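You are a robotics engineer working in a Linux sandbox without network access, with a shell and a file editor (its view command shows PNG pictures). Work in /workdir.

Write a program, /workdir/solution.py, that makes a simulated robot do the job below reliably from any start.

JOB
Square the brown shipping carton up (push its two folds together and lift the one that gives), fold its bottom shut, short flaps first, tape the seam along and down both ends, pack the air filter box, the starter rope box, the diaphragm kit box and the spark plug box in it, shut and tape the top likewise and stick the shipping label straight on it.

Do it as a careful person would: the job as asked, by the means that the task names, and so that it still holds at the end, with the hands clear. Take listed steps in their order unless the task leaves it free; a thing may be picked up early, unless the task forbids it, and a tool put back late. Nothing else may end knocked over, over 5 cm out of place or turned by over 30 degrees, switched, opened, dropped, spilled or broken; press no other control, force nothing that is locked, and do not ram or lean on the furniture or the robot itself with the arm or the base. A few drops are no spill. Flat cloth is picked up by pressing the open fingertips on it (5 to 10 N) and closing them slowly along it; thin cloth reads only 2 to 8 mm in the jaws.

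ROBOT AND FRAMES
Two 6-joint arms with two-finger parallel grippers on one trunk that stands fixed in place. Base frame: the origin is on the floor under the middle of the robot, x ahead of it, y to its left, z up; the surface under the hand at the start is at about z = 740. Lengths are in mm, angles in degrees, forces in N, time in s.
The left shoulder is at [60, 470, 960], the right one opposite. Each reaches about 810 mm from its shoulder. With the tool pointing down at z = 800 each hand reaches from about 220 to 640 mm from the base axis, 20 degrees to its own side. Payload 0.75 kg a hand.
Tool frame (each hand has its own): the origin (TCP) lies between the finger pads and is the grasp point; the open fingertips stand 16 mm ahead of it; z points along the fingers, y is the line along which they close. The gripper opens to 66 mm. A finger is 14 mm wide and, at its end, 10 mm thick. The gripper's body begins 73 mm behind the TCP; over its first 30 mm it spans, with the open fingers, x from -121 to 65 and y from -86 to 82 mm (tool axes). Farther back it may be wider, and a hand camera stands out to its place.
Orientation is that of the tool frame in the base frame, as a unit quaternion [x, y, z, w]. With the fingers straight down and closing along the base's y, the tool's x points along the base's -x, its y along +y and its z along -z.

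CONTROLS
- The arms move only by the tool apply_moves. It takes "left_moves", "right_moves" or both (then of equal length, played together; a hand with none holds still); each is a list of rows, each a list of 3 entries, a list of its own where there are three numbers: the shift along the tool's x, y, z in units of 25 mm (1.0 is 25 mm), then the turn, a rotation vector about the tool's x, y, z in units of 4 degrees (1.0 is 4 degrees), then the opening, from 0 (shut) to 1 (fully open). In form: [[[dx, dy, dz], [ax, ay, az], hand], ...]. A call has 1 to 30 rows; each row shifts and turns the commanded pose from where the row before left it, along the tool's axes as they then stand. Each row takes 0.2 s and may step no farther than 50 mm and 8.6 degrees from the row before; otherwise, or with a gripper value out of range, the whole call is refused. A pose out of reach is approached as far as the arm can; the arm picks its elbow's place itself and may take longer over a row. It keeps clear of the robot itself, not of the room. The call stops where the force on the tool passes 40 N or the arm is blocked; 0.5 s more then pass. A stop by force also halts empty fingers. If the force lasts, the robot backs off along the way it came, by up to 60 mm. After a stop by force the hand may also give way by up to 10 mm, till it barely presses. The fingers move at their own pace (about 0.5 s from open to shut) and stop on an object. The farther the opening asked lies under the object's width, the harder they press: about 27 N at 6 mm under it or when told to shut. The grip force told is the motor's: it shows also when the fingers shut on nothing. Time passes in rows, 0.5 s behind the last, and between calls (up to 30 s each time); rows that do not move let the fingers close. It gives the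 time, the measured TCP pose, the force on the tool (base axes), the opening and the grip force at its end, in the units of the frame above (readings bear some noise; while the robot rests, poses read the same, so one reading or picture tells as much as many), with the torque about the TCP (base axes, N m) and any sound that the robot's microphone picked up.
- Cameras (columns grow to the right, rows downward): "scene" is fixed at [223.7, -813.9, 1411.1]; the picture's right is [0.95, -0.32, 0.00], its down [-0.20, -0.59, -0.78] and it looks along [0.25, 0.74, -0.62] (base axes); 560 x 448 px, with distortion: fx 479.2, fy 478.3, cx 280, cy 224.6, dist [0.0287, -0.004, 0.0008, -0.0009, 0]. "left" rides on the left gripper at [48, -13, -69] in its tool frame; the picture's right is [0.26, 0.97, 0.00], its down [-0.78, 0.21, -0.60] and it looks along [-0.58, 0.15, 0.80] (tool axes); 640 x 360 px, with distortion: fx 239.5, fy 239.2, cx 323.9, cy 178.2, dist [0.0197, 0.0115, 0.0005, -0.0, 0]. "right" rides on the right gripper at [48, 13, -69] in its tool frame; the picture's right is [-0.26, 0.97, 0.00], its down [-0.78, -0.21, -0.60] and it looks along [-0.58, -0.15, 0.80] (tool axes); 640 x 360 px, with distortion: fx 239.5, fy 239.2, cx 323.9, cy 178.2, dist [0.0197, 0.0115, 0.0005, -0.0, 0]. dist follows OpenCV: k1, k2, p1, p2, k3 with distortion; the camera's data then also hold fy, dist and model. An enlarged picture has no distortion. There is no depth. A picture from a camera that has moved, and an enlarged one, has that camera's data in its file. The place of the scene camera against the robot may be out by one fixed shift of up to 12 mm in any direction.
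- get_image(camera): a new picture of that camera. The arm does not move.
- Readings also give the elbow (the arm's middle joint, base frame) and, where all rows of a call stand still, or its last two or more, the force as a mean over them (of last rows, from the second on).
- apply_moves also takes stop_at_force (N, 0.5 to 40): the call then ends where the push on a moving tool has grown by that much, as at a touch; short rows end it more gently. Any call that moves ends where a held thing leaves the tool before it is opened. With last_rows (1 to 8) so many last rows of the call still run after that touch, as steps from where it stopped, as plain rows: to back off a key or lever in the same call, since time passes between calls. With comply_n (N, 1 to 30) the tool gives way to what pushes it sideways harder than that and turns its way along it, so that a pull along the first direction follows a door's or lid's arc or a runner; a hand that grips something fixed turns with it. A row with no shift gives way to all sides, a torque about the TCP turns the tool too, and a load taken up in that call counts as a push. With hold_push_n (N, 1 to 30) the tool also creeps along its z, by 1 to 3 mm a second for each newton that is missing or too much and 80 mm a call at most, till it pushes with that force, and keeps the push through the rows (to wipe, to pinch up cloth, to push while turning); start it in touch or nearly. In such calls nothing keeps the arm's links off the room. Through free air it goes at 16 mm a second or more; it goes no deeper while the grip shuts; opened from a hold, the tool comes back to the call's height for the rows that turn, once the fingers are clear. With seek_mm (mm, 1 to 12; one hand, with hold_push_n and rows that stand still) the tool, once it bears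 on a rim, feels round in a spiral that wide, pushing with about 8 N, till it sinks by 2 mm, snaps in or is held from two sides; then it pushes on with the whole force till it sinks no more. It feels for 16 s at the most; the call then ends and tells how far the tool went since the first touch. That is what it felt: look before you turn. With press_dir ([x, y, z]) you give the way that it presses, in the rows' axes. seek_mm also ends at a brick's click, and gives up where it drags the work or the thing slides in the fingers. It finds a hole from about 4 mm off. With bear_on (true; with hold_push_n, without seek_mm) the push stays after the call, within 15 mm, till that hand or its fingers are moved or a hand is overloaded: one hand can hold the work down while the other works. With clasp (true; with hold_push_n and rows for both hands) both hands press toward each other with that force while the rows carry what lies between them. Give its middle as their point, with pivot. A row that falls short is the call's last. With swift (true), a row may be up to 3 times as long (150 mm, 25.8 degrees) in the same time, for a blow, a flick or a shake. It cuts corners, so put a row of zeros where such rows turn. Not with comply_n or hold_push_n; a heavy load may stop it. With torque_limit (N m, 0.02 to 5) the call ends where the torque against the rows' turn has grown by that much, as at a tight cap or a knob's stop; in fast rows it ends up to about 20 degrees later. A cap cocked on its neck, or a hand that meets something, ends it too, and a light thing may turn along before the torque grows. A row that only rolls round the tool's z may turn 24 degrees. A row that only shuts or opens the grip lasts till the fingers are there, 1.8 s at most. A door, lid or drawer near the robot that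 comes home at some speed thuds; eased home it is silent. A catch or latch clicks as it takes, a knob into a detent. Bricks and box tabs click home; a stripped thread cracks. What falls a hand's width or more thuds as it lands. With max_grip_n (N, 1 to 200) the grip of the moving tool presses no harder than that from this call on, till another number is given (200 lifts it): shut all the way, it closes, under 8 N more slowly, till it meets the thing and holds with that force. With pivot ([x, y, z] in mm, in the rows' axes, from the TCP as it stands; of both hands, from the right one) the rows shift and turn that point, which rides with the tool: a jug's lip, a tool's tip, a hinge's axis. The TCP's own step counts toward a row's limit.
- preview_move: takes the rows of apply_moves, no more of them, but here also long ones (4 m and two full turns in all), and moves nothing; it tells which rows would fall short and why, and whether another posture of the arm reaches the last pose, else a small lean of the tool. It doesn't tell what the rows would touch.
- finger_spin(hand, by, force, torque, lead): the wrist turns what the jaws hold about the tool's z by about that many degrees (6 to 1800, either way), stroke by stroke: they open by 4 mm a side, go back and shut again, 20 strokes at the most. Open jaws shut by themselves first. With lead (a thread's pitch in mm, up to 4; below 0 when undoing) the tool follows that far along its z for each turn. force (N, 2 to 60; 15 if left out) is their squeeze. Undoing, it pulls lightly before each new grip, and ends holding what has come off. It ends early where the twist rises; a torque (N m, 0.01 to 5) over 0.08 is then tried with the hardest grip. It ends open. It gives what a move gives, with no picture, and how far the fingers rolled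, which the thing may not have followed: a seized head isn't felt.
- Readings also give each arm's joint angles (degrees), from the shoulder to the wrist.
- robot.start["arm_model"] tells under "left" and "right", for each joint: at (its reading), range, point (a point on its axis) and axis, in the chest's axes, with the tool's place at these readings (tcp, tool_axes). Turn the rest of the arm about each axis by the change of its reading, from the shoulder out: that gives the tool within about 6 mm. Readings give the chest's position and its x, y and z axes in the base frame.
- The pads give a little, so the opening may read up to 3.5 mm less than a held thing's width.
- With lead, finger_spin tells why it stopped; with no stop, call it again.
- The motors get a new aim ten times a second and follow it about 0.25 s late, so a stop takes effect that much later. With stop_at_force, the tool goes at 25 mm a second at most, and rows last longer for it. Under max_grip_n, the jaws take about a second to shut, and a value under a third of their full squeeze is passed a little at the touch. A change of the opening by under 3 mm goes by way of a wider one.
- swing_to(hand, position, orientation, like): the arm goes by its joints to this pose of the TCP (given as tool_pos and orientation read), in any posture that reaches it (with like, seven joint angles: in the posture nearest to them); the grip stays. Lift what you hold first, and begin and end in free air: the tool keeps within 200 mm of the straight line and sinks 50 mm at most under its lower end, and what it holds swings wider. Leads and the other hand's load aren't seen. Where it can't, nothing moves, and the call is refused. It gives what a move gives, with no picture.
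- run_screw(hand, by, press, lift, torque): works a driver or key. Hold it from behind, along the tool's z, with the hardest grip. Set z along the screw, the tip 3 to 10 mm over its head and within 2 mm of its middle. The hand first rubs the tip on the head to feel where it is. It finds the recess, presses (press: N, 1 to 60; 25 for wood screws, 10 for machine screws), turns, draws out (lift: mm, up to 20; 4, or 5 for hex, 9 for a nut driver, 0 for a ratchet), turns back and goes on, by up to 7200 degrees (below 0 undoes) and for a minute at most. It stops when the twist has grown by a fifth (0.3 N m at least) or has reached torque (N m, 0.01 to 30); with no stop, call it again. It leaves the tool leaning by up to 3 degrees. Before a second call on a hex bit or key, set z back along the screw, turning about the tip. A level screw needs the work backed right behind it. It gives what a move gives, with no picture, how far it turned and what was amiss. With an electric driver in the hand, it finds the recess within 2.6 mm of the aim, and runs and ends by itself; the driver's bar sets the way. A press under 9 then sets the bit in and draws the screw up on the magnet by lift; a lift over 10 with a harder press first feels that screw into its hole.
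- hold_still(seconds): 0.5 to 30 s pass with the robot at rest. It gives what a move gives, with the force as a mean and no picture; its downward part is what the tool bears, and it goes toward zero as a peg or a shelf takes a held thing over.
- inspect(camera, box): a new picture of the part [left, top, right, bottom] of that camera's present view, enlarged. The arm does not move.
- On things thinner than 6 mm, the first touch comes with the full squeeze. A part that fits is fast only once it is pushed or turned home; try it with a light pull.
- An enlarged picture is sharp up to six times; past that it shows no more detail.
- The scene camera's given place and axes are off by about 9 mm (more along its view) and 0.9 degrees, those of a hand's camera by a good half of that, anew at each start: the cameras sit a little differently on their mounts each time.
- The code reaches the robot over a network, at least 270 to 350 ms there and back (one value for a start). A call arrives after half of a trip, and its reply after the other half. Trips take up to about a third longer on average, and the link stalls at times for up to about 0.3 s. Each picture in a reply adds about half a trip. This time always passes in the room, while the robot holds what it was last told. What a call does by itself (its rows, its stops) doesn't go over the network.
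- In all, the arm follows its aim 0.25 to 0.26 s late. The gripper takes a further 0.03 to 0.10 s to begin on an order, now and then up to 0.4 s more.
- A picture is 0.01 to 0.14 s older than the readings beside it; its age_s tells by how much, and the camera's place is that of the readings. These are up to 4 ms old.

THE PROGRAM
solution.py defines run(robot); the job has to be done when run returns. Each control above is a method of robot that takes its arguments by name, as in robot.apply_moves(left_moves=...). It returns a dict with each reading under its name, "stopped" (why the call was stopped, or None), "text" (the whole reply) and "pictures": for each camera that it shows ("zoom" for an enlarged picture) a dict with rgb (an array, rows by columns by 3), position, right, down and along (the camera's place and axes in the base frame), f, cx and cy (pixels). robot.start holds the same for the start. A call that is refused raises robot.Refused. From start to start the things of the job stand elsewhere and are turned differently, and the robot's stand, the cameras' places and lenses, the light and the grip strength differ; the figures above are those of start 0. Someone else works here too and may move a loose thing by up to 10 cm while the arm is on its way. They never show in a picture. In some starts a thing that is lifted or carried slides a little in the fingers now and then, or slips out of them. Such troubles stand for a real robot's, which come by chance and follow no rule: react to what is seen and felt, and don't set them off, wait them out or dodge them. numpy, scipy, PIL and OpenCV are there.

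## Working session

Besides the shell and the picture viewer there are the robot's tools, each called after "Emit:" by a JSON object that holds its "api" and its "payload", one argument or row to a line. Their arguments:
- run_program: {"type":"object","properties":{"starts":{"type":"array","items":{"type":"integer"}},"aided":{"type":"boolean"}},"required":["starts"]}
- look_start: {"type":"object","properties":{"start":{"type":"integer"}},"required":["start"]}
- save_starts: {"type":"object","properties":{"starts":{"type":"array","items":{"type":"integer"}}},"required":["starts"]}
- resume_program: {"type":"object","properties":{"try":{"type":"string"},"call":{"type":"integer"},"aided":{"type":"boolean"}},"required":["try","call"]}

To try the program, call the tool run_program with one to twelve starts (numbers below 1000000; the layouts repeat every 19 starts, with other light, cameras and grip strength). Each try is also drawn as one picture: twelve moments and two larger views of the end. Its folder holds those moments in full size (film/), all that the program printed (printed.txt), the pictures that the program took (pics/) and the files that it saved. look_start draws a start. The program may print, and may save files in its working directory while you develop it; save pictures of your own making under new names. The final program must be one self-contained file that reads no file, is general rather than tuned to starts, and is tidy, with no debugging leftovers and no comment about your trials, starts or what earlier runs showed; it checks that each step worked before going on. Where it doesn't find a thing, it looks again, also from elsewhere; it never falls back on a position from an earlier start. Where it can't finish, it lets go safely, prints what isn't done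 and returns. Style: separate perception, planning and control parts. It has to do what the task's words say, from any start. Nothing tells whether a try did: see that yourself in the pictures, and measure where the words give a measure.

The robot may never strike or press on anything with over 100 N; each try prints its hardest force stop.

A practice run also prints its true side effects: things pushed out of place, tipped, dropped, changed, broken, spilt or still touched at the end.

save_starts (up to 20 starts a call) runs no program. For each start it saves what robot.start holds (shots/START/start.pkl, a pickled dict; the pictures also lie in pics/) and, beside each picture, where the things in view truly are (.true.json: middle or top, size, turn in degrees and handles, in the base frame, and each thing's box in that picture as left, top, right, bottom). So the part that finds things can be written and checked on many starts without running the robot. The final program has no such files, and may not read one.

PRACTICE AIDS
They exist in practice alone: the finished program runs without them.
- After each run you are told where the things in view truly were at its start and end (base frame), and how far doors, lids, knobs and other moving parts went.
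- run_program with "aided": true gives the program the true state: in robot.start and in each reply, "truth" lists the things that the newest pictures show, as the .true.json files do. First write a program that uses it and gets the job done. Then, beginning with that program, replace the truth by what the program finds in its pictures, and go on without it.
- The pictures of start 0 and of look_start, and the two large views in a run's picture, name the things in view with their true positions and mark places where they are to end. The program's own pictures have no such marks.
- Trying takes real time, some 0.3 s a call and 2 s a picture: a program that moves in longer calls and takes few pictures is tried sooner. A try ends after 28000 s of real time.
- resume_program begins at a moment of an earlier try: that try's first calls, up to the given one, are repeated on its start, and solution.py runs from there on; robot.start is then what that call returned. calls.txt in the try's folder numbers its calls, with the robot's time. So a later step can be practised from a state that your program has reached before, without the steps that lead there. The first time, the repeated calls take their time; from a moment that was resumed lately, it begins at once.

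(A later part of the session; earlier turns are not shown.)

Emit:
{"api": "run_program", "payload": {
  "starts": [57,66,97,100,101,103,106,107],
  "aided": true
}}

```text
start 57: the program ran to its end; ended at 589 s after 267 calls; force stops 0; side effects: parcel back bottom is still touched; parcel front bottom is still touched; parcel gun is still touched; picture: runs/079_start57/film.png
truly, at the start (base frame, mm): brown shipping carton middle [392.0, -119.0, 742.0], turned -68.0 degrees; air filter box middle [629.0, -78.0, 757.0], turned -34.0 degrees; brown shipping carton inside top [350.0, -136.0, 818.0], turned -68.0 degrees; starter rope box middle [482.0, 85.0, 755.0], turned -110.0 degrees; diaphragm kit box middle [554.0, 179.0, 751.0], turned -163.0 degrees; spark plug box middle [322.0, 76.0, 753.0], turned 12.0 degrees; shipping label middle [681.0, -361.0, 815.0], turned -113.0 degrees; brown shipping carton back wall middle [448.0, -258.0, 751.0], turned to 178.0 degrees (shut 90.0, open 0.0); brown shipping carton back bottom flap middle [365.0, -292.0, 751.0], turned to 0.0 degrees (shut 90.0, open 0.0); brown shipping carton left wall middle [378.0, -87.0, 748.0], turned to 2.0 degrees (shut 90.0, open 0.0); brown shipping carton left top flap middle [457.0, -55.0, 748.0], turned to 0.0 degrees (shut 90.0, open 0.0); brown shipping carton back top flap middle [530.0, -225.0, 751.0], turned to 0.0 degrees (shut 90.0, open 0.0); brown shipping carton left bottom flap middle [300.0, -119.0, 748.0], turned to 0.0 degrees (shut 90.0, open 0.0); brown shipping carton front top flap middle [474.0, -86.0, 742.0], turned to 0.0 degrees (shut 90.0, open 0.0); red tape gun middle [493.0, -553.0, 769.0], turned -6.0 degrees; brown shipping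 carton front bottom flap middle [309.0, -153.0, 742.0], turned to 0.0 degrees (shut 90.0, open 0.0)
truly, at the end (base frame, mm): brown shipping carton middle [345.0, -63.0, 866.0], turned -65.0 degrees; air filter box middle [586.0, 217.0, 757.0], turned -1.0 degrees; starter rope box middle [412.0, 310.0, 755.0], turned -90.0 degrees; diaphragm kit box middle [509.0, 298.0, 751.0], turned 180.0 degrees; spark plug box middle [313.0, 288.0, 753.0], turned 0.0 degrees; shipping label middle [681.0, -361.0, 815.0], turned -113.0 degrees; brown shipping carton left bottom flap middle [383.0, 33.0, 913.0], turned to 90.0 degrees (shut 90.0, open 0.0); brown shipping carton front bottom flap middle [380.0, -47.0, 917.0], turned to 90.3 degrees (shut 90.0, open 0.0); brown shipping carton back bottom flap middle [452.0, -19.0, 917.0], turned to 90.3 degrees (shut 90.0, open 0.0); red tape gun middle [486.0, -159.0, 1087.0], turned 106.0 degrees; brown shipping carton left wall middle [368.0, 68.0, 866.0], turned to 87.4 degrees (shut 90.0, open 0.0); brown shipping carton back wall middle [487.0, -3.0, 866.0], turned to 92.6 degrees (shut 90.0, open 0.0); brown shipping carton right bottom flap middle [449.0, -99.0, 913.0], turned to 90.0 degrees (shut 90.0, open 0.0); brown shipping carton left top flap middle [368.0, 68.0, 781.0], turned to 0.0 degrees (shut 90.0, open 0.0); brown shipping carton right wall middle [464.0, -134.0, 866.0], turned to 87.4 degrees (shut 90.0, open 0.0); brown shipping carton front top flap middle [349.0, -61.0, 777.0], turned to 5.2 degrees (shut 90.0, open 0.0)
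truly, parts that move: brown shipping carton back wall turns from 90 (shut) to 0 (open) degrees: 178 at the start, 45 to 178 on the way, 92.6 at the end; brown shipping carton back bottom flap turns from 90 (shut) to 0 (open) degrees: 0 at the start, -1.5 to 90.3 on the way, 90.3 at the end; brown shipping carton left wall turns from 90 (shut) to 0 (open) degrees: 2 at the start, 2 to 135 on the way, 87.4 at the end; brown shipping carton left top flap turns from 90 (shut) to 0 (open) degrees: 0 at the start, 0 to 0 on the way, 0 at the end; brown shipping carton back top flap turns from 90 (shut) to 0 (open) degrees: 0 at the start, -2.1 to 0 on the way, -1.8 at the end; brown shipping carton left bottom flap turns from 90 (shut) to 0 (open) degrees: 0 at the start, 0 to 112.3 on the way, 90 at the end; brown shipping carton front top flap turns from 90 (shut) to 0 (open) degrees: 0 at the start, 0 to 6.4 on the way, 5.2 at the end; brown shipping carton front bottom flap turns from 90 (shut) to 0 (open) degrees: 0 at the start, -1.5 to 90.7 on the way, 90.3 at the end
-17 fail the right hand cannot reach along its way to [ 517. -237. 1042.]
-42 fail the right hand cannot reach along its way to [ 545. -291.  990.]
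-25 fail the right hand cannot reach along its way to [ 527. -257. 1028.]
-10 -2 2:x1 p0.0 -| 3:x-0 p0.0 -| 4:x-3 p0.5 -| 5:x-9 p1.3 -| 6:x-12 p1.4 rip| T(126,11,t-9) up x-18 p1.9 rip| x-50 p0.2 rip| T(76,73,t-18) over - lid - T(99,64,t-9) rip
-33 fail the right hand cannot reach along its way to [ 536. -274. 1012.]
-17 fail the right hand cannot reach along its way to [ 517. -237. 1042.]
-25 fail the right hand cannot reach along its way to [ 527. -257. 1028.]
-33 fail the right hand cannot reach along its way to [ 536. -274. 1012.]

start 66: the program ran to its end; ended at 684 s after 300 calls; force stops 0; side effects: parcel back bottom is still touched; parcel front bottom is still touched; parcel gun is still touched; picture: runs/079_start66/film.png
truly, at the start (base frame, mm): brown shipping carton middle [443.0, 7.0, 742.0], turned -95.0 degrees; air filter box middle [364.0, 311.0, 757.0], turned 65.0 degrees; brown shipping carton inside top [398.0, 11.0, 818.0], turned -95.0 degrees; starter rope box middle [639.0, -85.0, 755.0], turned 177.0 degrees; diaphragm kit box middle [417.0, 197.0, 751.0], turned 171.0 degrees; spark plug box middle [650.0, 86.0, 753.0], turned -91.0 degrees; shipping label middle [698.0, -257.0, 815.0], turned -82.0 degrees; brown shipping carton left bottom flap middle [361.0, 50.0, 748.0], turned to 0.0 degrees (shut 90.0, open 0.0); brown shipping carton left wall middle [446.0, 42.0, 748.0], turned to 2.0 degrees (shut 90.0, open 0.0); brown shipping carton front bottom flap middle [354.0, 15.0, 742.0], turned to 0.0 degrees (shut 90.0, open 0.0); brown shipping carton left top flap middle [530.0, 34.0, 748.0], turned to 0.0 degrees (shut 90.0, open 0.0); rope pulley middle [670.0, -970.0, 753.0], turned -65.0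 degrees; brown shipping carton front top flap middle [531.0, -1.0, 742.0], turned to 0.0 degrees (shut 90.0, open 0.0); shim board middle [560.0, -1095.0, 749.0], turned -90.0 degrees
truly, at the end (base frame, mm): brown shipping carton middle [344.0, -66.0, 866.0], turned -64.0 degrees; air filter box middle [300.0, 329.0, 757.0], turned 90.0 degrees; brown shipping carton inside top [413.0, -33.0, 911.0], turned -64.0 degrees; starter rope box middle [521.0, 311.0, 755.0], turned -90.0 degrees; diaphragm kit box middle [379.0, 380.0, 751.0], turned 89.0 degrees; spark plug box middle [451.0, 320.0, 753.0], turned -90.0 degrees; shipping label middle [698.0, -257.0, 815.0], turned -82.0 degrees; brown shipping carton left bottom flap middle [381.0, 30.0, 913.0], turned to 90.0 degrees (shut 90.0, open 0.0); brown shipping carton front bottom flap middle [378.0, -49.0, 917.0], turned to 90.3 degrees (shut 90.0, open 0.0); brown shipping carton back bottom flap middle [450.0, -22.0, 917.0], turned to 90.3 degrees (shut 90.0, open 0.0); red tape gun middle [482.0, -163.0, 1085.0], turned 122.0 degrees; brown shipping carton back wall middle [485.0, -5.0, 866.0], turned to 92.6 degrees (shut 90.0, open 0.0); brown shipping carton right bottom flap middle [447.0, -101.0, 913.0], turned to 90.0 degrees (shut 90.0, open 0.0); brown shipping carton right wall middle [463.0, -136.0, 866.0], turned to 87.4 degrees (shut 90.0, open 0.0); brown shipping carton front top flap middle [346.0, -65.0, 778.0], turned to 4.0 degrees (shut 90.0, open 0.0); brown shipping carton back top flap middle [485.0, -5.0, 778.0], turned to -0.9 degrees (shut 90.0, open 0.0)
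truly, parts that move: brown shipping carton left bottom flap turns from 90 (shut) to 0 (open) degrees: 0 at the start, 0 to 110.2 on the way, 90 at the end; brown shipping carton left wall turns from 90 (shut) to 0 (open) degrees: 2 at the start, 2 to 135 on the way, 87.4 at the end; brown shipping carton front bottom flap turns from 90 (shut) to 0 (open) degrees: 0 at the start, -1.5 to 90.4 on the way, 90.3 at the end; brown shipping carton left top flap turns from 90 (shut) to 0 (open) degrees: 0 at the start, 0 to 0 on the way, -0 at the end; brown shipping carton front top flap turns from 90 (shut) to 0 (open) degrees: 0 at the start, 0 to 5.5 on the way, 4 at the end; brown shipping carton back bottom flap turns from 90 (shut) to 0 (open) degrees: 0 at the start, -1.5 to 90.3 on the way, 90.3 at the end; brown shipping carton back wall turns from 90 (shut) to 0 (open) degrees: 178 at the start, 45 to 178 on the way, 92.6 at the end; brown shipping carton back top flap turns from 90 (shut) to 0 (open) degrees: 0 at the start, -2.1 to 0 on the way, -0.9 at the end
-25 fail the right hand cannot reach along its way to [ 526. -259. 1028.]
-10 -2 2:x-0 p0.0 -| 3:x-1 p0.0 -| 4:x-4 p0.3 -| 5:x-10 p0.8 -| 6:x-15 p1.1 -| T(124,8,t-8) up x-25 p2.0 -| x-31 p2.0 -| T(120,58,t-7) over - lid rip T(92,64,t-11) rip
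-33 fail the right hand cannot reach along its way to [ 535. -277. 1012.]
-17 fail the right hand cannot reach along its way to [ 516. -240. 1042.]
-25 fail the right hand cannot reach along its way to [ 526. -259. 1028.]
-33 fail the right hand cannot reach along its way to [ 535. -277. 1012.]
-17 fail the right hand cannot reach along its way to [ 516. -240. 1042.]
-42 fail the right hand cannot reach along its way to [ 544. -294.  990.]

start 97: the program ran to its end; ended at 2499 s after 1030 calls; force stops 0; side effects: none; picture: runs/079_start97/film.png
truly, at the start (base frame, mm): brown shipping carton middle [403.0, -21.0, 742.0], turned -111.0 degrees; air filter box middle [307.0, 298.0, 757.0], turned 37.0 degrees; brown shipping carton inside top [362.0, -6.0, 818.0], turned -111.0 degrees; starter rope box middle [542.0, 252.0, 755.0], turned 91.0 degrees; diaphragm kit box middle [619.0, 77.0, 751.0], turned 90.0 degrees; spark plug box middle [429.0, 226.0, 753.0], turned 176.0 degrees; shipping label middle [604.0, -196.0, 815.0], turned -105.0 degrees; brown shipping carton back wall middle [350.0, -162.0, 751.0], turned to 178.0 degrees (shut 90.0, open 0.0); brown shipping carton back bottom flap middle [267.0, -130.0, 751.0], turned to 0.0 degrees (shut 90.0, open 0.0); brown shipping carton front bottom flap middle [320.0, 10.0, 742.0], turned to 0.0 degrees (shut 90.0, open 0.0); brown shipping carton left wall middle [416.0, 11.0, 748.0], turned to 2.0 degrees (shut 90.0, open 0.0); brown shipping carton left bottom flap middle [336.0, 42.0, 748.0], turned to 0.0 degrees (shut 90.0, open 0.0); brown shipping carton back top flap middle [433.0, -193.0, 751.0], turned to 0.0 degrees (shut 90.0, open 0.0); brown shipping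 carton front top flap middle [486.0, -53.0, 742.0], turned to 0.0 degrees (shut 90.0, open 0.0); brown shipping carton left top flap middle [495.0, -19.0, 748.0], turned to 0.0 degrees (shut 90.0, open 0.0); label feeder middle [629.0, -203.0, 777.0], turned -105.0 degrees
truly, at the end (base frame, mm): brown shipping carton middle [477.0, 93.0, 792.0], turned -93.0 degrees; shipping label middle [375.0, 100.0, 845.0], turned -4.0 degrees; brown shipping carton left wall middle [406.0, 206.0, 792.0], turned to 87.8 degrees (shut 90.0, open 0.0); brown shipping carton left top flap middle [406.0, 168.0, 839.0], turned to 89.9 degrees (shut 90.0, open 0.0); red tape gun middle [559.0, -411.0, 769.0], turned -4.0 degrees; brown shipping carton back top flap middle [361.0, 94.0, 843.0], turned to 90.2 degrees (shut 90.0, open 0.0); brown shipping carton front top flap middle [439.0, 95.0, 843.0], turned to 90.2 degrees (shut 90.0, open 0.0)
truly, parts that move: brown shipping carton back wall turns from 90 (shut) to 0 (open) degrees: 178 at the start, 45 to 178 on the way, 92.2 at the end; brown shipping carton back bottom flap turns from 90 (shut) to 0 (open) degrees: 0 at the start, -1.4 to 90.3 on the way, 90 at the end; brown shipping carton front bottom flap turns from 90 (shut) to 0 (open) degrees: 0 at the start, -1.5 to 90.5 on the way, 90 at the end; brown shipping carton left wall turns from 90 (shut) to 0 (open) degrees: 2 at the start, 2 to 135 on the way, 87.8 at the end; brown shipping carton left bottom flap turns from 90 (shut) to 0 (open) degrees: 0 at the start, 0 to 110.3 on the way, 89.7 at the end; brown shipping carton back top flap turns from 90 (shut) to 0 (open) degrees: 0 at the start, -41.6 to 90.3 on the way, 90.2 at the end; brown shipping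 carton front top flap turns from 90 (shut) to 0 (open) degrees: 0 at the start, -41.1 to 90.5 on the way, 90.2 at the end; brown shipping carton left top flap turns from 90 (shut) to 0 (open) degrees: 0 at the start, 0 to 96.7 on the way, 89.9 at the end
edge 32 235:rip 236:rip 237:rip
edge 31 361:rip 362:rip 363:rip
edge 31 604:rip 605:rip 606:rip
Mishap: the tape is missing on the left end and the middle.
edge 31 676:rip 677:rip 678:rip
SHORT 729 hed as far as the arm can: row 1 (row 1: the arm would meet the robot's body; short by 3.0 mm and 1.0 degrees)
Mishap: right hand out of reach, approached as far as the arm can: row 1 (row 1: the arm would meet the robot's body; short by 3.0 mm and 1.0 degrees).
SHORT 733 ed as far as the arm can: row 1 (row 1: the arm would meet the robot's body; short by 16.0 mm and 1.0 degrees)
SHORT 795 hed as far as the arm can: row 1 (row 1: the arm would meet the robot's body; short by 8.0 mm and 1.0 degrees)
Mishap: right hand out of reach, approached as far as the arm can: row 1 (row 1: the arm would meet the robot's body; short by 8.0 mm and 1.0 degrees).
SHORT 798 hed as far as the arm can: row 1 (row 1: the arm would meet the robot's body; short by 3.0 mm and 0.0 degrees)
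edge 31 925:rip 926:rip 927:rip
steps done to 13

start 100: the program ran to its end; ended at 1953 s after 786 calls; force stops 0; side effects: none; picture: runs/079_start100/film.png
truly, at the start (base frame, mm): brown shipping carton middle [456.0, 62.0, 742.0], turned -103.0 degrees; air filter box middle [373.0, 304.0, 757.0], turned -90.0 degrees; brown shipping carton inside top [413.0, 72.0, 818.0], turned -103.0 degrees; starter rope box middle [640.0, 379.0, 755.0], turned 172.0 degrees; diaphragm kit box middle [629.0, 203.0, 751.0], turned 103.0 degrees; spark plug box middle [522.0, 315.0, 753.0], turned -43.0 degrees; shipping label middle [677.0, -168.0, 815.0], turned -98.0 degrees; brown shipping carton back bottom flap middle [336.0, -64.0, 751.0], turned to 0.0 degrees (shut 90.0, open 0.0); brown shipping carton back wall middle [422.0, -84.0, 751.0], turned to 178.0 degrees (shut 90.0, open 0.0); brown shipping carton front bottom flap middle [370.0, 82.0, 742.0], turned to 0.0 degrees (shut 90.0, open 0.0); brown shipping carton left bottom flap middle [382.0, 116.0, 748.0], turned to 0.0 degrees (shut 90.0, open 0.0); brown shipping carton back top flap middle [509.0, -104.0, 751.0], turned to 0.0 degrees (shut 90.0, open 0.0); brown shipping carton left wall middle [464.0, 96.0, 748.0], turned to 2.0 degrees (shut 90.0, open 0.0); brown shipping carton front top flap middle [543.0, 42.0, 742.0], turned to 0.0 degrees (shut 90.0, open 0.0); brown shipping carton left top flap middle [547.0, 77.0, 748.0], turned to 0.0 degrees (shut 90.0, open 0.0)
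truly, at the end (base frame, mm): brown shipping carton middle [479.0, 99.0, 792.0], turned -93.0 degrees; shipping label middle [374.0, 98.0, 845.0], turned -3.0 degrees; red tape gun middle [500.0, -379.0, 769.0], turned -5.0 degrees; brown shipping carton left wall middle [407.0, 211.0, 792.0], turned to 87.4 degrees (shut 90.0, open 0.0); brown shipping carton left top flap middle [407.0, 173.0, 839.0], turned to 89.9 degrees (shut 90.0, open 0.0); brown shipping carton back top flap middle [363.0, 98.0, 843.0], turned to 90.2 degrees (shut 90.0, open 0.0); brown shipping carton front top flap middle [441.0, 101.0, 843.0], turned to 90.2 degrees (shut 90.0, open 0.0)
truly, parts that move: brown shipping carton back bottom flap turns from 90 (shut) to 0 (open) degrees: 0 at the start, -1.5 to 90.3 on the way, 90 at the end; brown shipping carton back wall turns from 90 (shut) to 0 (open) degrees: 178 at the start, 45 to 178 on the way, 92.6 at the end; brown shipping carton front bottom flap turns from 90 (shut) to 0 (open) degrees: 0 at the start, -1.5 to 90.3 on the way, 90 at the end; brown shipping carton left bottom flap turns from 90 (shut) to 0 (open) degrees: 0 at the start, 0 to 107.5 on the way, 89.7 at the end; brown shipping carton back top flap turns from 90 (shut) to 0 (open) degrees: 0 at the start, -40.5 to 90.3 on the way, 90.2 at the end; brown shipping carton left wall turns from 90 (shut) to 0 (open) degrees: 2 at the start, 2 to 135 on the way, 87.4 at the end; brown shipping carton front top flap turns from 90 (shut) to 0 (open) degrees: 0 at the start, -38.4 to 90.4 on the way, 90.2 at the end; brown shipping carton left top flap turns from 90 (shut) to 0 (open) degrees: 0 at the start, 0 to 95.7 on the way, 89.9 at the end
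edge 31 221:rip 222:rip 223:rip
edge 31 343:rip 344:rip 345:rip
edge 31 574:rip 575:rip 577:rip
edge 31 692:rip 693:rip 694:rip
steps done to 13

start 101: the program ran to its end; ended at 1407 s after 608 calls; force stops 0; side effects: none; picture: runs/079_start101/film.png
truly, at the start (base frame, mm): brown shipping carton middle [405.0, -45.0, 742.0], turned -90.0 degrees; air filter box middle [415.0, 241.0, 757.0], turned 110.0 degrees; brown shipping carton inside top [360.0, -45.0, 818.0], turned -90.0 degrees; starter rope box middle [485.0, 111.0, 755.0], turned 97.0 degrees; diaphragm kit box middle [604.0, -34.0, 751.0], turned -61.0 degrees; spark plug box middle [398.0, 123.0, 753.0], turned 84.0 degrees; shipping label middle [605.0, -270.0, 815.0], turned -90.0 degrees; brown shipping carton back wall middle [405.0, -195.0, 751.0], turned to 178.0 degrees (shut 90.0, open 0.0); brown shipping carton back bottom flap middle [316.0, -195.0, 751.0], turned to 0.0 degrees (shut 90.0, open 0.0); brown shipping carton right wall middle [405.0, -230.0, 744.0], turned to 2.0 degrees (shut 90.0, open 0.0); brown shipping carton right bottom flap middle [320.0, -230.0, 744.0], turned to -0.0 degrees (shut 90.0, open 0.0); brown shipping carton back top flap middle [494.0, -195.0, 751.0], turned to 0.0 degrees (shut 90.0, open 0.0); brown shipping carton right top flap middle [490.0, -230.0, 744.0], turned to -0.0 degrees (shut 90.0, open 0.0); brown shipping carton front bottom flap middle [316.0, -45.0, 742.0], turned to 0.0 degrees (shut 90.0, open 0.0); brown shipping carton left wall middle [405.0, -10.0, 748.0], turned to 2.0 degrees (shut 90.0, open 0.0); brown shipping carton left bottom flap middle [320.0, -10.0, 748.0], turned to 0.0 degrees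 (shut 90.0, open 0.0)
truly, at the end (base frame, mm): brown shipping carton middle [468.0, 101.0, 792.0], turned -92.0 degrees; shipping label middle [605.0, -270.0, 815.0], turned -90.0 degrees; red tape gun middle [455.0, -447.0, 769.0], turned 11.0 degrees; brown shipping carton left wall middle [396.0, 213.0, 792.0], turned to 87.6 degrees (shut 90.0, open 0.0); brown shipping carton left top flap middle [396.0, 175.0, 839.0], turned to 89.9 degrees (shut 90.0, open 0.0); brown shipping carton back top flap middle [353.0, 100.0, 843.0], turned to 90.1 degrees (shut 90.0, open 0.0); brown shipping carton front top flap middle [430.0, 103.0, 843.0], turned to 90.3 degrees (shut 90.0, open 0.0)
truly, parts that move: brown shipping carton back wall turns from 90 (shut) to 0 (open) degrees: 178 at the start, 45 to 178 on the way, 92.4 at the end; brown shipping carton back bottom flap turns from 90 (shut) to 0 (open) degrees: 0 at the start, -1.5 to 90.3 on the way, 90 at the end; brown shipping carton right wall turns from 90 (shut) to 0 (open) degrees: 2 at the start, 2 to 135 on the way, 87.6 at the end; brown shipping carton right bottom flap turns from 90 (shut) to 0 (open) degrees: -0 at the start, -0 to 94.9 on the way, 89.7 at the end; brown shipping carton back top flap turns from 90 (shut) to 0 (open) degrees: 0 at the start, -39.2 to 90.5 on the way, 90.1 at the end; brown shipping carton right top flap turns from 90 (shut) to 0 (open) degrees: -0 at the start, -0 to 99.7 on the way, 89.9 at the end; brown shipping carton front bottom flap turns from 90 (shut) to 0 (open) degrees: 0 at the start, -1.5 to 90.3 on the way, 90 at the end; brown shipping carton left wall turns from 90 (shut) to 0 (open) degrees: 2 at the start, 2 to 135 on the way, 87.6 at the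 end
edge 33 240:rip 241:rip 242:rip
edge 33 482:rip 483:rip 484:rip
Mishap: the label was not found.
Mishap: the label was not found.
Mishap: the label was not found.
Mishap: the label was not found.
NOT DONE from 12 sticking the label on

start 103: the program ran to its end; ended at 1441 s after 600 calls; force stops 0; side effects: none; picture: runs/079_start103/film.png
truly, at the start (base frame, mm): brown shipping carton middle [397.0, 66.0, 742.0], turned -101.0 degrees; air filter box middle [406.0, 409.0, 757.0], turned -109.0 degrees; brown shipping carton inside top [353.0, 75.0, 818.0], turned -101.0 degrees; starter rope box middle [542.0, 394.0, 755.0], turned -162.0 degrees; diaphragm kit box middle [489.0, 263.0, 751.0], turned -54.0 degrees; spark plug box middle [591.0, 160.0, 753.0], turned -87.0 degrees; shipping label middle [599.0, -103.0, 815.0], turned -100.0 degrees; brown shipping carton back bottom flap middle [280.0, -64.0, 751.0], turned to 0.0 degrees (shut 90.0, open 0.0); brown shipping carton back wall middle [367.0, -81.0, 751.0], turned to 178.0 degrees (shut 90.0, open 0.0); brown shipping carton front bottom flap middle [310.0, 83.0, 742.0], turned to 0.0 degrees (shut 90.0, open 0.0); brown shipping carton left bottom flap middle [320.0, 117.0, 748.0], turned to 0.0 degrees (shut 90.0, open 0.0); brown shipping carton left wall middle [404.0, 100.0, 748.0], turned to 2.0 degrees (shut 90.0, open 0.0); brown shipping carton back top flap middle [454.0, -99.0, 751.0], turned to 0.0 degrees (shut 90.0, open 0.0); brown shipping carton front top flap middle [484.0, 48.0, 742.0], turned to 0.0 degrees (shut 90.0, open 0.0); brown shipping carton left top flap middle [487.0, 83.0, 748.0], turned to 0.0 degrees (shut 90.0, open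 0.0); red tape gun middle [449.0, -274.0, 769.0], turned -6.0 degrees
truly, at the end (base frame, mm): brown shipping carton middle [480.0, 102.0, 792.0], turned -91.0 degrees; shipping label middle [379.0, 101.0, 845.0], turned -2.0 degrees; red tape gun middle [454.0, -273.0, 769.0], turned -6.0 degrees; brown shipping carton left wall middle [405.0, 212.0, 792.0], turned to 87.5 degrees (shut 90.0, open 0.0); brown shipping carton left top flap middle [406.0, 174.0, 839.0], turned to 89.9 degrees (shut 90.0, open 0.0); brown shipping carton back top flap middle [364.0, 98.0, 843.0], turned to 90.2 degrees (shut 90.0, open 0.0); brown shipping carton front top flap middle [442.0, 102.0, 843.0], turned to 90.2 degrees (shut 90.0, open 0.0)
truly, parts that move: brown shipping carton back bottom flap turns from 90 (shut) to 0 (open) degrees: 0 at the start, -1.5 to 90.3 on the way, 90 at the end; brown shipping carton back wall turns from 90 (shut) to 0 (open) degrees: 178 at the start, 45 to 178 on the way, 92.5 at the end; brown shipping carton front bottom flap turns from 90 (shut) to 0 (open) degrees: 0 at the start, -1.5 to 90.4 on the way, 90 at the end; brown shipping carton left bottom flap turns from 90 (shut) to 0 (open) degrees: 0 at the start, 0 to 108.8 on the way, 89.7 at the end; brown shipping carton left wall turns from 90 (shut) to 0 (open) degrees: 2 at the start, 2 to 135 on the way, 87.5 at the end; brown shipping carton back top flap turns from 90 (shut) to 0 (open) degrees: 0 at the start, -38.5 to 90.4 on the way, 90.2 at the end; brown shipping carton front top flap turns from 90 (shut) to 0 (open) degrees: 0 at the start, -42.3 to 90.3 on the way, 90.2 at the end; brown shipping carton left top flap turns from 90 (shut) to 0 (open) degrees: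 0 at the start, 0 to 108.5 on the way, 89.9 at the end
edge 33 245:rip 246:rip 248:rip
edge 33 493:rip 494:rip 495:rip
steps done to 13

start 106: the program ran to its end; ended at 1927 s after 825 calls; force stops 0; side effects: none; picture: runs/079_start106/film.png
truly, at the start (base frame, mm): brown shipping carton middle [455.0, 105.0, 742.0], turned -90.0 degrees; air filter box middle [335.0, 287.0, 757.0], turned -143.0 degrees; brown shipping carton inside top [410.0, 105.0, 818.0], turned -90.0 degrees; starter rope box middle [623.0, 320.0, 755.0], turned -5.0 degrees; diaphragm kit box middle [668.0, 229.0, 751.0], turned 139.0 degrees; spark plug box middle [524.0, 281.0, 753.0], turned 153.0 degrees; shipping label middle [655.0, -120.0, 815.0], turned -90.0 degrees; brown shipping carton back bottom flap middle [366.0, -45.0, 751.0], turned to 0.0 degrees (shut 90.0, open 0.0); brown shipping carton back wall middle [455.0, -45.0, 751.0], turned to 178.0 degrees (shut 90.0, open 0.0); brown shipping carton front bottom flap middle [366.0, 105.0, 742.0], turned to 0.0 degrees (shut 90.0, open 0.0); brown shipping carton back top flap middle [544.0, -45.0, 751.0], turned to 0.0 degrees (shut 90.0, open 0.0); brown shipping carton left bottom flap middle [370.0, 140.0, 748.0], turned to 0.0 degrees (shut 90.0, open 0.0); brown shipping carton left wall middle [455.0, 140.0, 748.0], turned to 2.0 degrees (shut 90.0, open 0.0); brown shipping carton front top flap middle [544.0, 105.0, 742.0], turned to 0.0 degrees (shut 90.0, open 0.0); red tape gun middle [499.0, -296.0, 769.0], turned 10.0 degrees; brown shipping carton left top flap middle [540.0, 140.0, 748.0], turned to 0.0 degrees (shut 90.0, open 0.0)
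truly, at the end (base frame, mm): brown shipping carton middle [468.0, 99.0, 792.0], turned -92.0 degrees; shipping label middle [369.0, 102.0, 845.0], turned -2.0 degrees; brown shipping carton left wall middle [395.0, 211.0, 792.0], turned to 87.4 degrees (shut 90.0, open 0.0); brown shipping carton left top flap middle [396.0, 172.0, 839.0], turned to 89.9 degrees (shut 90.0, open 0.0); red tape gun middle [502.0, -295.0, 769.0], turned 10.0 degrees; brown shipping carton back top flap middle [353.0, 97.0, 843.0], turned to 90.2 degrees (shut 90.0, open 0.0); brown shipping carton front top flap middle [430.0, 101.0, 843.0], turned to 90.2 degrees (shut 90.0, open 0.0)
truly, parts that move: brown shipping carton back bottom flap turns from 90 (shut) to 0 (open) degrees: 0 at the start, -1.5 to 90.3 on the way, 90 at the end; brown shipping carton back wall turns from 90 (shut) to 0 (open) degrees: 178 at the start, 45 to 178 on the way, 92.6 at the end; brown shipping carton front bottom flap turns from 90 (shut) to 0 (open) degrees: 0 at the start, -1.5 to 90.4 on the way, 90 at the end; brown shipping carton back top flap turns from 90 (shut) to 0 (open) degrees: 0 at the start, -41.1 to 90.5 on the way, 90.2 at the end; brown shipping carton left bottom flap turns from 90 (shut) to 0 (open) degrees: 0 at the start, 0 to 110.6 on the way, 89.7 at the end; brown shipping carton left wall turns from 90 (shut) to 0 (open) degrees: 2 at the start, 2 to 135 on the way, 87.4 at the end; brown shipping carton front top flap turns from 90 (shut) to 0 (open) degrees: 0 at the start, -40.6 to 90.3 on the way, 90.2 at the end; brown shipping carton left top flap turns from 90 (shut) to 0 (open) degrees: 0 at the start, 0 to 107.7 on the way, 89.9 at the end
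Mishap: stopped in row 2 (left hand): the held thing left the tool; the commanded pose is now the measured one.
edge 33 237:rip, rip
Mishap: the tape is missing on the middle and the right end.
Mishap: the tape gun has slid in the fingers.
edge 33 
Mishap: the tape is missing on the middle and the right end.
Mishap: the tape gun has slid in the fingers.
edge 33 447:rip 448:rip 449:rip
Mishap: the tape gun has slid in the fingers.
edge 33 714:rip 715:rip 716:rip
steps done to 13

start 107: the program ran to its end; ended at 1456 s after 579 calls; force stops 0; side effects: none; picture: runs/079_start107/film.png
truly, at the start (base frame, mm): brown shipping carton middle [433.0, 41.0, 742.0], turned -75.0 degrees; air filter box middle [440.0, 348.0, 757.0], turned -24.0 degrees; brown shipping carton inside top [390.0, 29.0, 818.0], turned -75.0 degrees; starter rope box middle [327.0, 259.0, 755.0], turned -180.0 degrees; diaphragm kit box middle [585.0, 293.0, 751.0], turned 22.0 degrees; spark plug box middle [628.0, 107.0, 753.0], turned -39.0 degrees; shipping label middle [652.0, -165.0, 815.0], turned -97.0 degrees; brown shipping carton back bottom flap middle [388.0, -127.0, 751.0], turned to 0.0 degrees (shut 90.0, open 0.0); brown shipping carton back wall middle [473.0, -104.0, 751.0], turned to 178.0 degrees (shut 90.0, open 0.0); brown shipping carton front bottom flap middle [348.0, 17.0, 742.0], turned to 0.0 degrees (shut 90.0, open 0.0); brown shipping carton left bottom flap middle [342.0, 52.0, 748.0], turned to 0.0 degrees (shut 90.0, open 0.0); brown shipping carton left wall middle [424.0, 75.0, 748.0], turned to 2.0 degrees (shut 90.0, open 0.0); brown shipping carton back top flap middle [559.0, -80.0, 751.0], turned to 0.0 degrees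 (shut 90.0, open 0.0); brown shipping carton front top flap middle [519.0, 65.0, 742.0], turned to 0.0 degrees (shut 90.0, open 0.0); brown shipping carton left top flap middle [506.0, 97.0, 748.0], turned to 0.0 degrees (shut 90.0, open 0.0); red tape gun middle [492.0, -349.0, 769.0], turned -5.0 degrees
truly, at the end (base frame, mm): brown shipping carton middle [478.0, 99.0, 792.0], turned -92.0 degrees; shipping label middle [377.0, 96.0, 845.0], turned -2.0 degrees; red tape gun middle [498.0, -349.0, 769.0], turned -5.0 degrees; brown shipping carton left wall middle [406.0, 211.0, 792.0], turned to 87.5 degrees (shut 90.0, open 0.0); brown shipping carton left top flap middle [406.0, 173.0, 839.0], turned to 89.8 degrees (shut 90.0, open 0.0); brown shipping carton back top flap middle [363.0, 97.0, 843.0], turned to 90.1 degrees (shut 90.0, open 0.0); brown shipping carton front top flap middle [440.0, 101.0, 843.0], turned to 90.1 degrees (shut 90.0, open 0.0)
truly, parts that move: brown shipping carton back bottom flap turns from 90 (shut) to 0 (open) degrees: 0 at the start, -1.5 to 90.3 on the way, 90 at the end; brown shipping carton back wall turns from 90 (shut) to 0 (open) degrees: 178 at the start, 45 to 178 on the way, 92.5 at the end; brown shipping carton front bottom flap turns from 90 (shut) to 0 (open) degrees: 0 at the start, -1.5 to 90.3 on the way, 90 at the end; brown shipping carton left bottom flap turns from 90 (shut) to 0 (open) degrees: 0 at the start, 0 to 108.6 on the way, 89.7 at the end; brown shipping carton left wall turns from 90 (shut) to 0 (open) degrees: 2 at the start, 2 to 135 on the way, 87.5 at the end; brown shipping carton back top flap turns from 90 (shut) to 0 (open) degrees: 0 at the start, -42.4 to 90.4 on the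 way, 90.1 at the end; brown shipping carton front top flap turns from 90 (shut) to 0 (open) degrees: 0 at the start, -37.4 to 90.3 on the way, 90.1 at the end; brown shipping carton left top flap turns from 90 (shut) to 0 (open) degrees: 0 at the start, 0 to 107.3 on the way, 89.8 at the end
edge 34 229:rip 230:rip 231:rip
edge 33 468:rip 469:snap, rip, snap, rip 470:rip 471:rip
steps done to 13
```

```bash
cd /workdir; tail -22 runs/079_start101/notes.txt | cut -c1-200; grep -n "survey" runs/079_start101/notes.txt | cut -c1-300; ls runs/079_start101/views | tail -60 | tr '\n' ' '; sed -n '/^def find_label/,/^def /p' src/c_things.py; cat dev/t_v.py
```

```text
[502 t1171 c140] gun_slip  2.3379867606707734
[505 t1180 c140] gun_slip  13.499936684702513
[510 t1187 c140] put_gun_down  true K[393 -31 792] y-67 Z[0 0] c88 B[90 90 90 90] T[90 90 90 90] err [6. 1. 0.] 0.2 486:rip, rip 489:rip, rip, rip 490:rip, rip 493:rip 495:rip 496:rip 500:snap
[511 t1187 c140] tape_seam  true K[393 -31 792] y-67 Z[0 0] c88 B[90 90 90 90] T[90 90 90 90] err [6. 1. 0.] 0.2 
[515 t1196 c142] see_carton  true K[392 -31 792] y-67 Z[0 0] c88 B[90 90 90 90] T[90 90 90 90] err [7. 1. 0.] -0.1 
[521 t1212 c143] bare_stretches  set()
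[522 t1214 c143] CK s12 call 522
[522 t1214 c143] == 12 sticking the label on
[526 t1221 c144] see_carton  true K[392 -31 792] y-67 Z[0 0] c88 B[90 90 90 90] T[90 90 90 90] err [7. 2. 0.] 0.2 
[544 t1267 c157] see_carton  true K[391 102 792] y-92 Z[0 0] c88 B[90 90 90 90] T[90 90 90 90] err [6. 0. 0.] 0.1 
[544 t1267 c157] carry 400 100 -90 0 true K[391 102 792] y-92 Z[0 0] c88 B[90 90 90 90] T[90 90 90 90] err [6. 0. 0.] 0.1 
[553 t1285 c158] FAIL in peel_label the label was not found
[557 t1292 c159] recover  true K[391 101 792] y-93 Z[0 0] c88 B[90 90 90 90] T[90 90 90 90] err [6. 0. 0.] 0.3 
[561 t1300 c166] see_carton  true K[391 102 792] y-92 Z[0 0] c88 B[90 90 90 90] T[90 90 90 90] err [5. 0. 0.] 0.1 
[570 t1323 c168] FAIL in peel_label the label was not found
[574 t1329 c168] recover  true K[391 101 792] y-93 Z[0 0] c88 B[90 90 90 90] T[90 90 90 90] err [6. 0. 0.] 0.2 
[578 t1337 c176] see_carton  true K[391 102 792] y-92 Z[0 0] c88 B[90 90 90 90] T[90 90 90 90] err [6. 0. 0.] 0.1 
[587 t1361 c178] FAIL in peel_label the label was not found
[591 t1368 c178] recover  true K[391 101 792] y-93 Z[0 0] c88 B[90 90 90 90] T[90 90 90 90] err [6. 0. 0.] 0.2 
[595 t1376 c186] see_carton  true K[391 102 792] y-92 Z[0 0] c88 B[90 90 90 90] T[90 90 90 90] err [6. 0. 0.] 0.1 
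[604 t1400 c188] FAIL in peel_label the label was not found
[608 t1406 c188] recover  true K[391 101 792] y-93 Z[0 0] c88 B[90 90 90 90] T[90 90 90 90] err [6. 0. 0.] 0.2 
5:[52 t127 c19] survey  air[421 243]112(6,2,2) sta[491 113]97(6,2,0) dia[612 -31]120(8,3,1) spa[404 122]83(6,-1,-1) gun 9,1,1 label 11,1,-0
0359.view 0363.view 0372.view 0377.view 0381.view 0383.view 0388.view 0395.view 0400.view 0404.view 0409.view 0416.view 0422.view 0426.view 0428.view 0436.view 0437.view 0446.view 0450.view 0453.view 0467.view 0469.view 0471.view 0474.view 0478.view 0480.view 0502.view 0505.view 0513.view 0515.view 0517.view 0520.view 0524.view 0526.view 0532.view 0533.view 0542.view 0544.view 0547.view 0549.view 0551.view 0553.view 0559.view 0561.view 0564.view 0566.view 0568.view 0570.view 0576.view 0578.view 0581.view 0583.view 0585.view 0587.view 0593.view 0595.view 0598.view 0600.view 0602.view 0604.view def find_label(view, near=None, level=LABEL_LEVEL):
    """The pose of the label that lies flat at that height, or None. Its y points away from the robot."""
    fits = []
    for blob, place in patches(view, "white", level, 93, near):
        fits += [Fit([(view, blob)], lambda values: [on_table(*values, level) @ corners(LABEL_HALF)[::2]],
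                     (*place[:2], yaw), (30, 30, 40), (16, 6, 4), 2.5) for yaw in (-135, -90, -45, 0)]
    fit = best_fit(fits)
    return fit and on_table(*fit.values[:2], wrap(fit.values[2] + 90, 180) - 90, level)


def gun_reds():
from h import *
ims=[]
for a in sys.argv[1:]:
    r,ns=a.split(':'); d=glob.glob(f'../runs/{r[:3]}_start{r[3:]}')[0]
    for n in ns.split(','):
        v=load(f'{d}/views/{int(n):04d}.view'); im=v.rgb[...,::-1].copy(); cv2.putText(im,f'{r}:{n}',(5,25),0,.8,(255,255,0),2); ims.append(im)
sheet(ims,3,(480,270))
```

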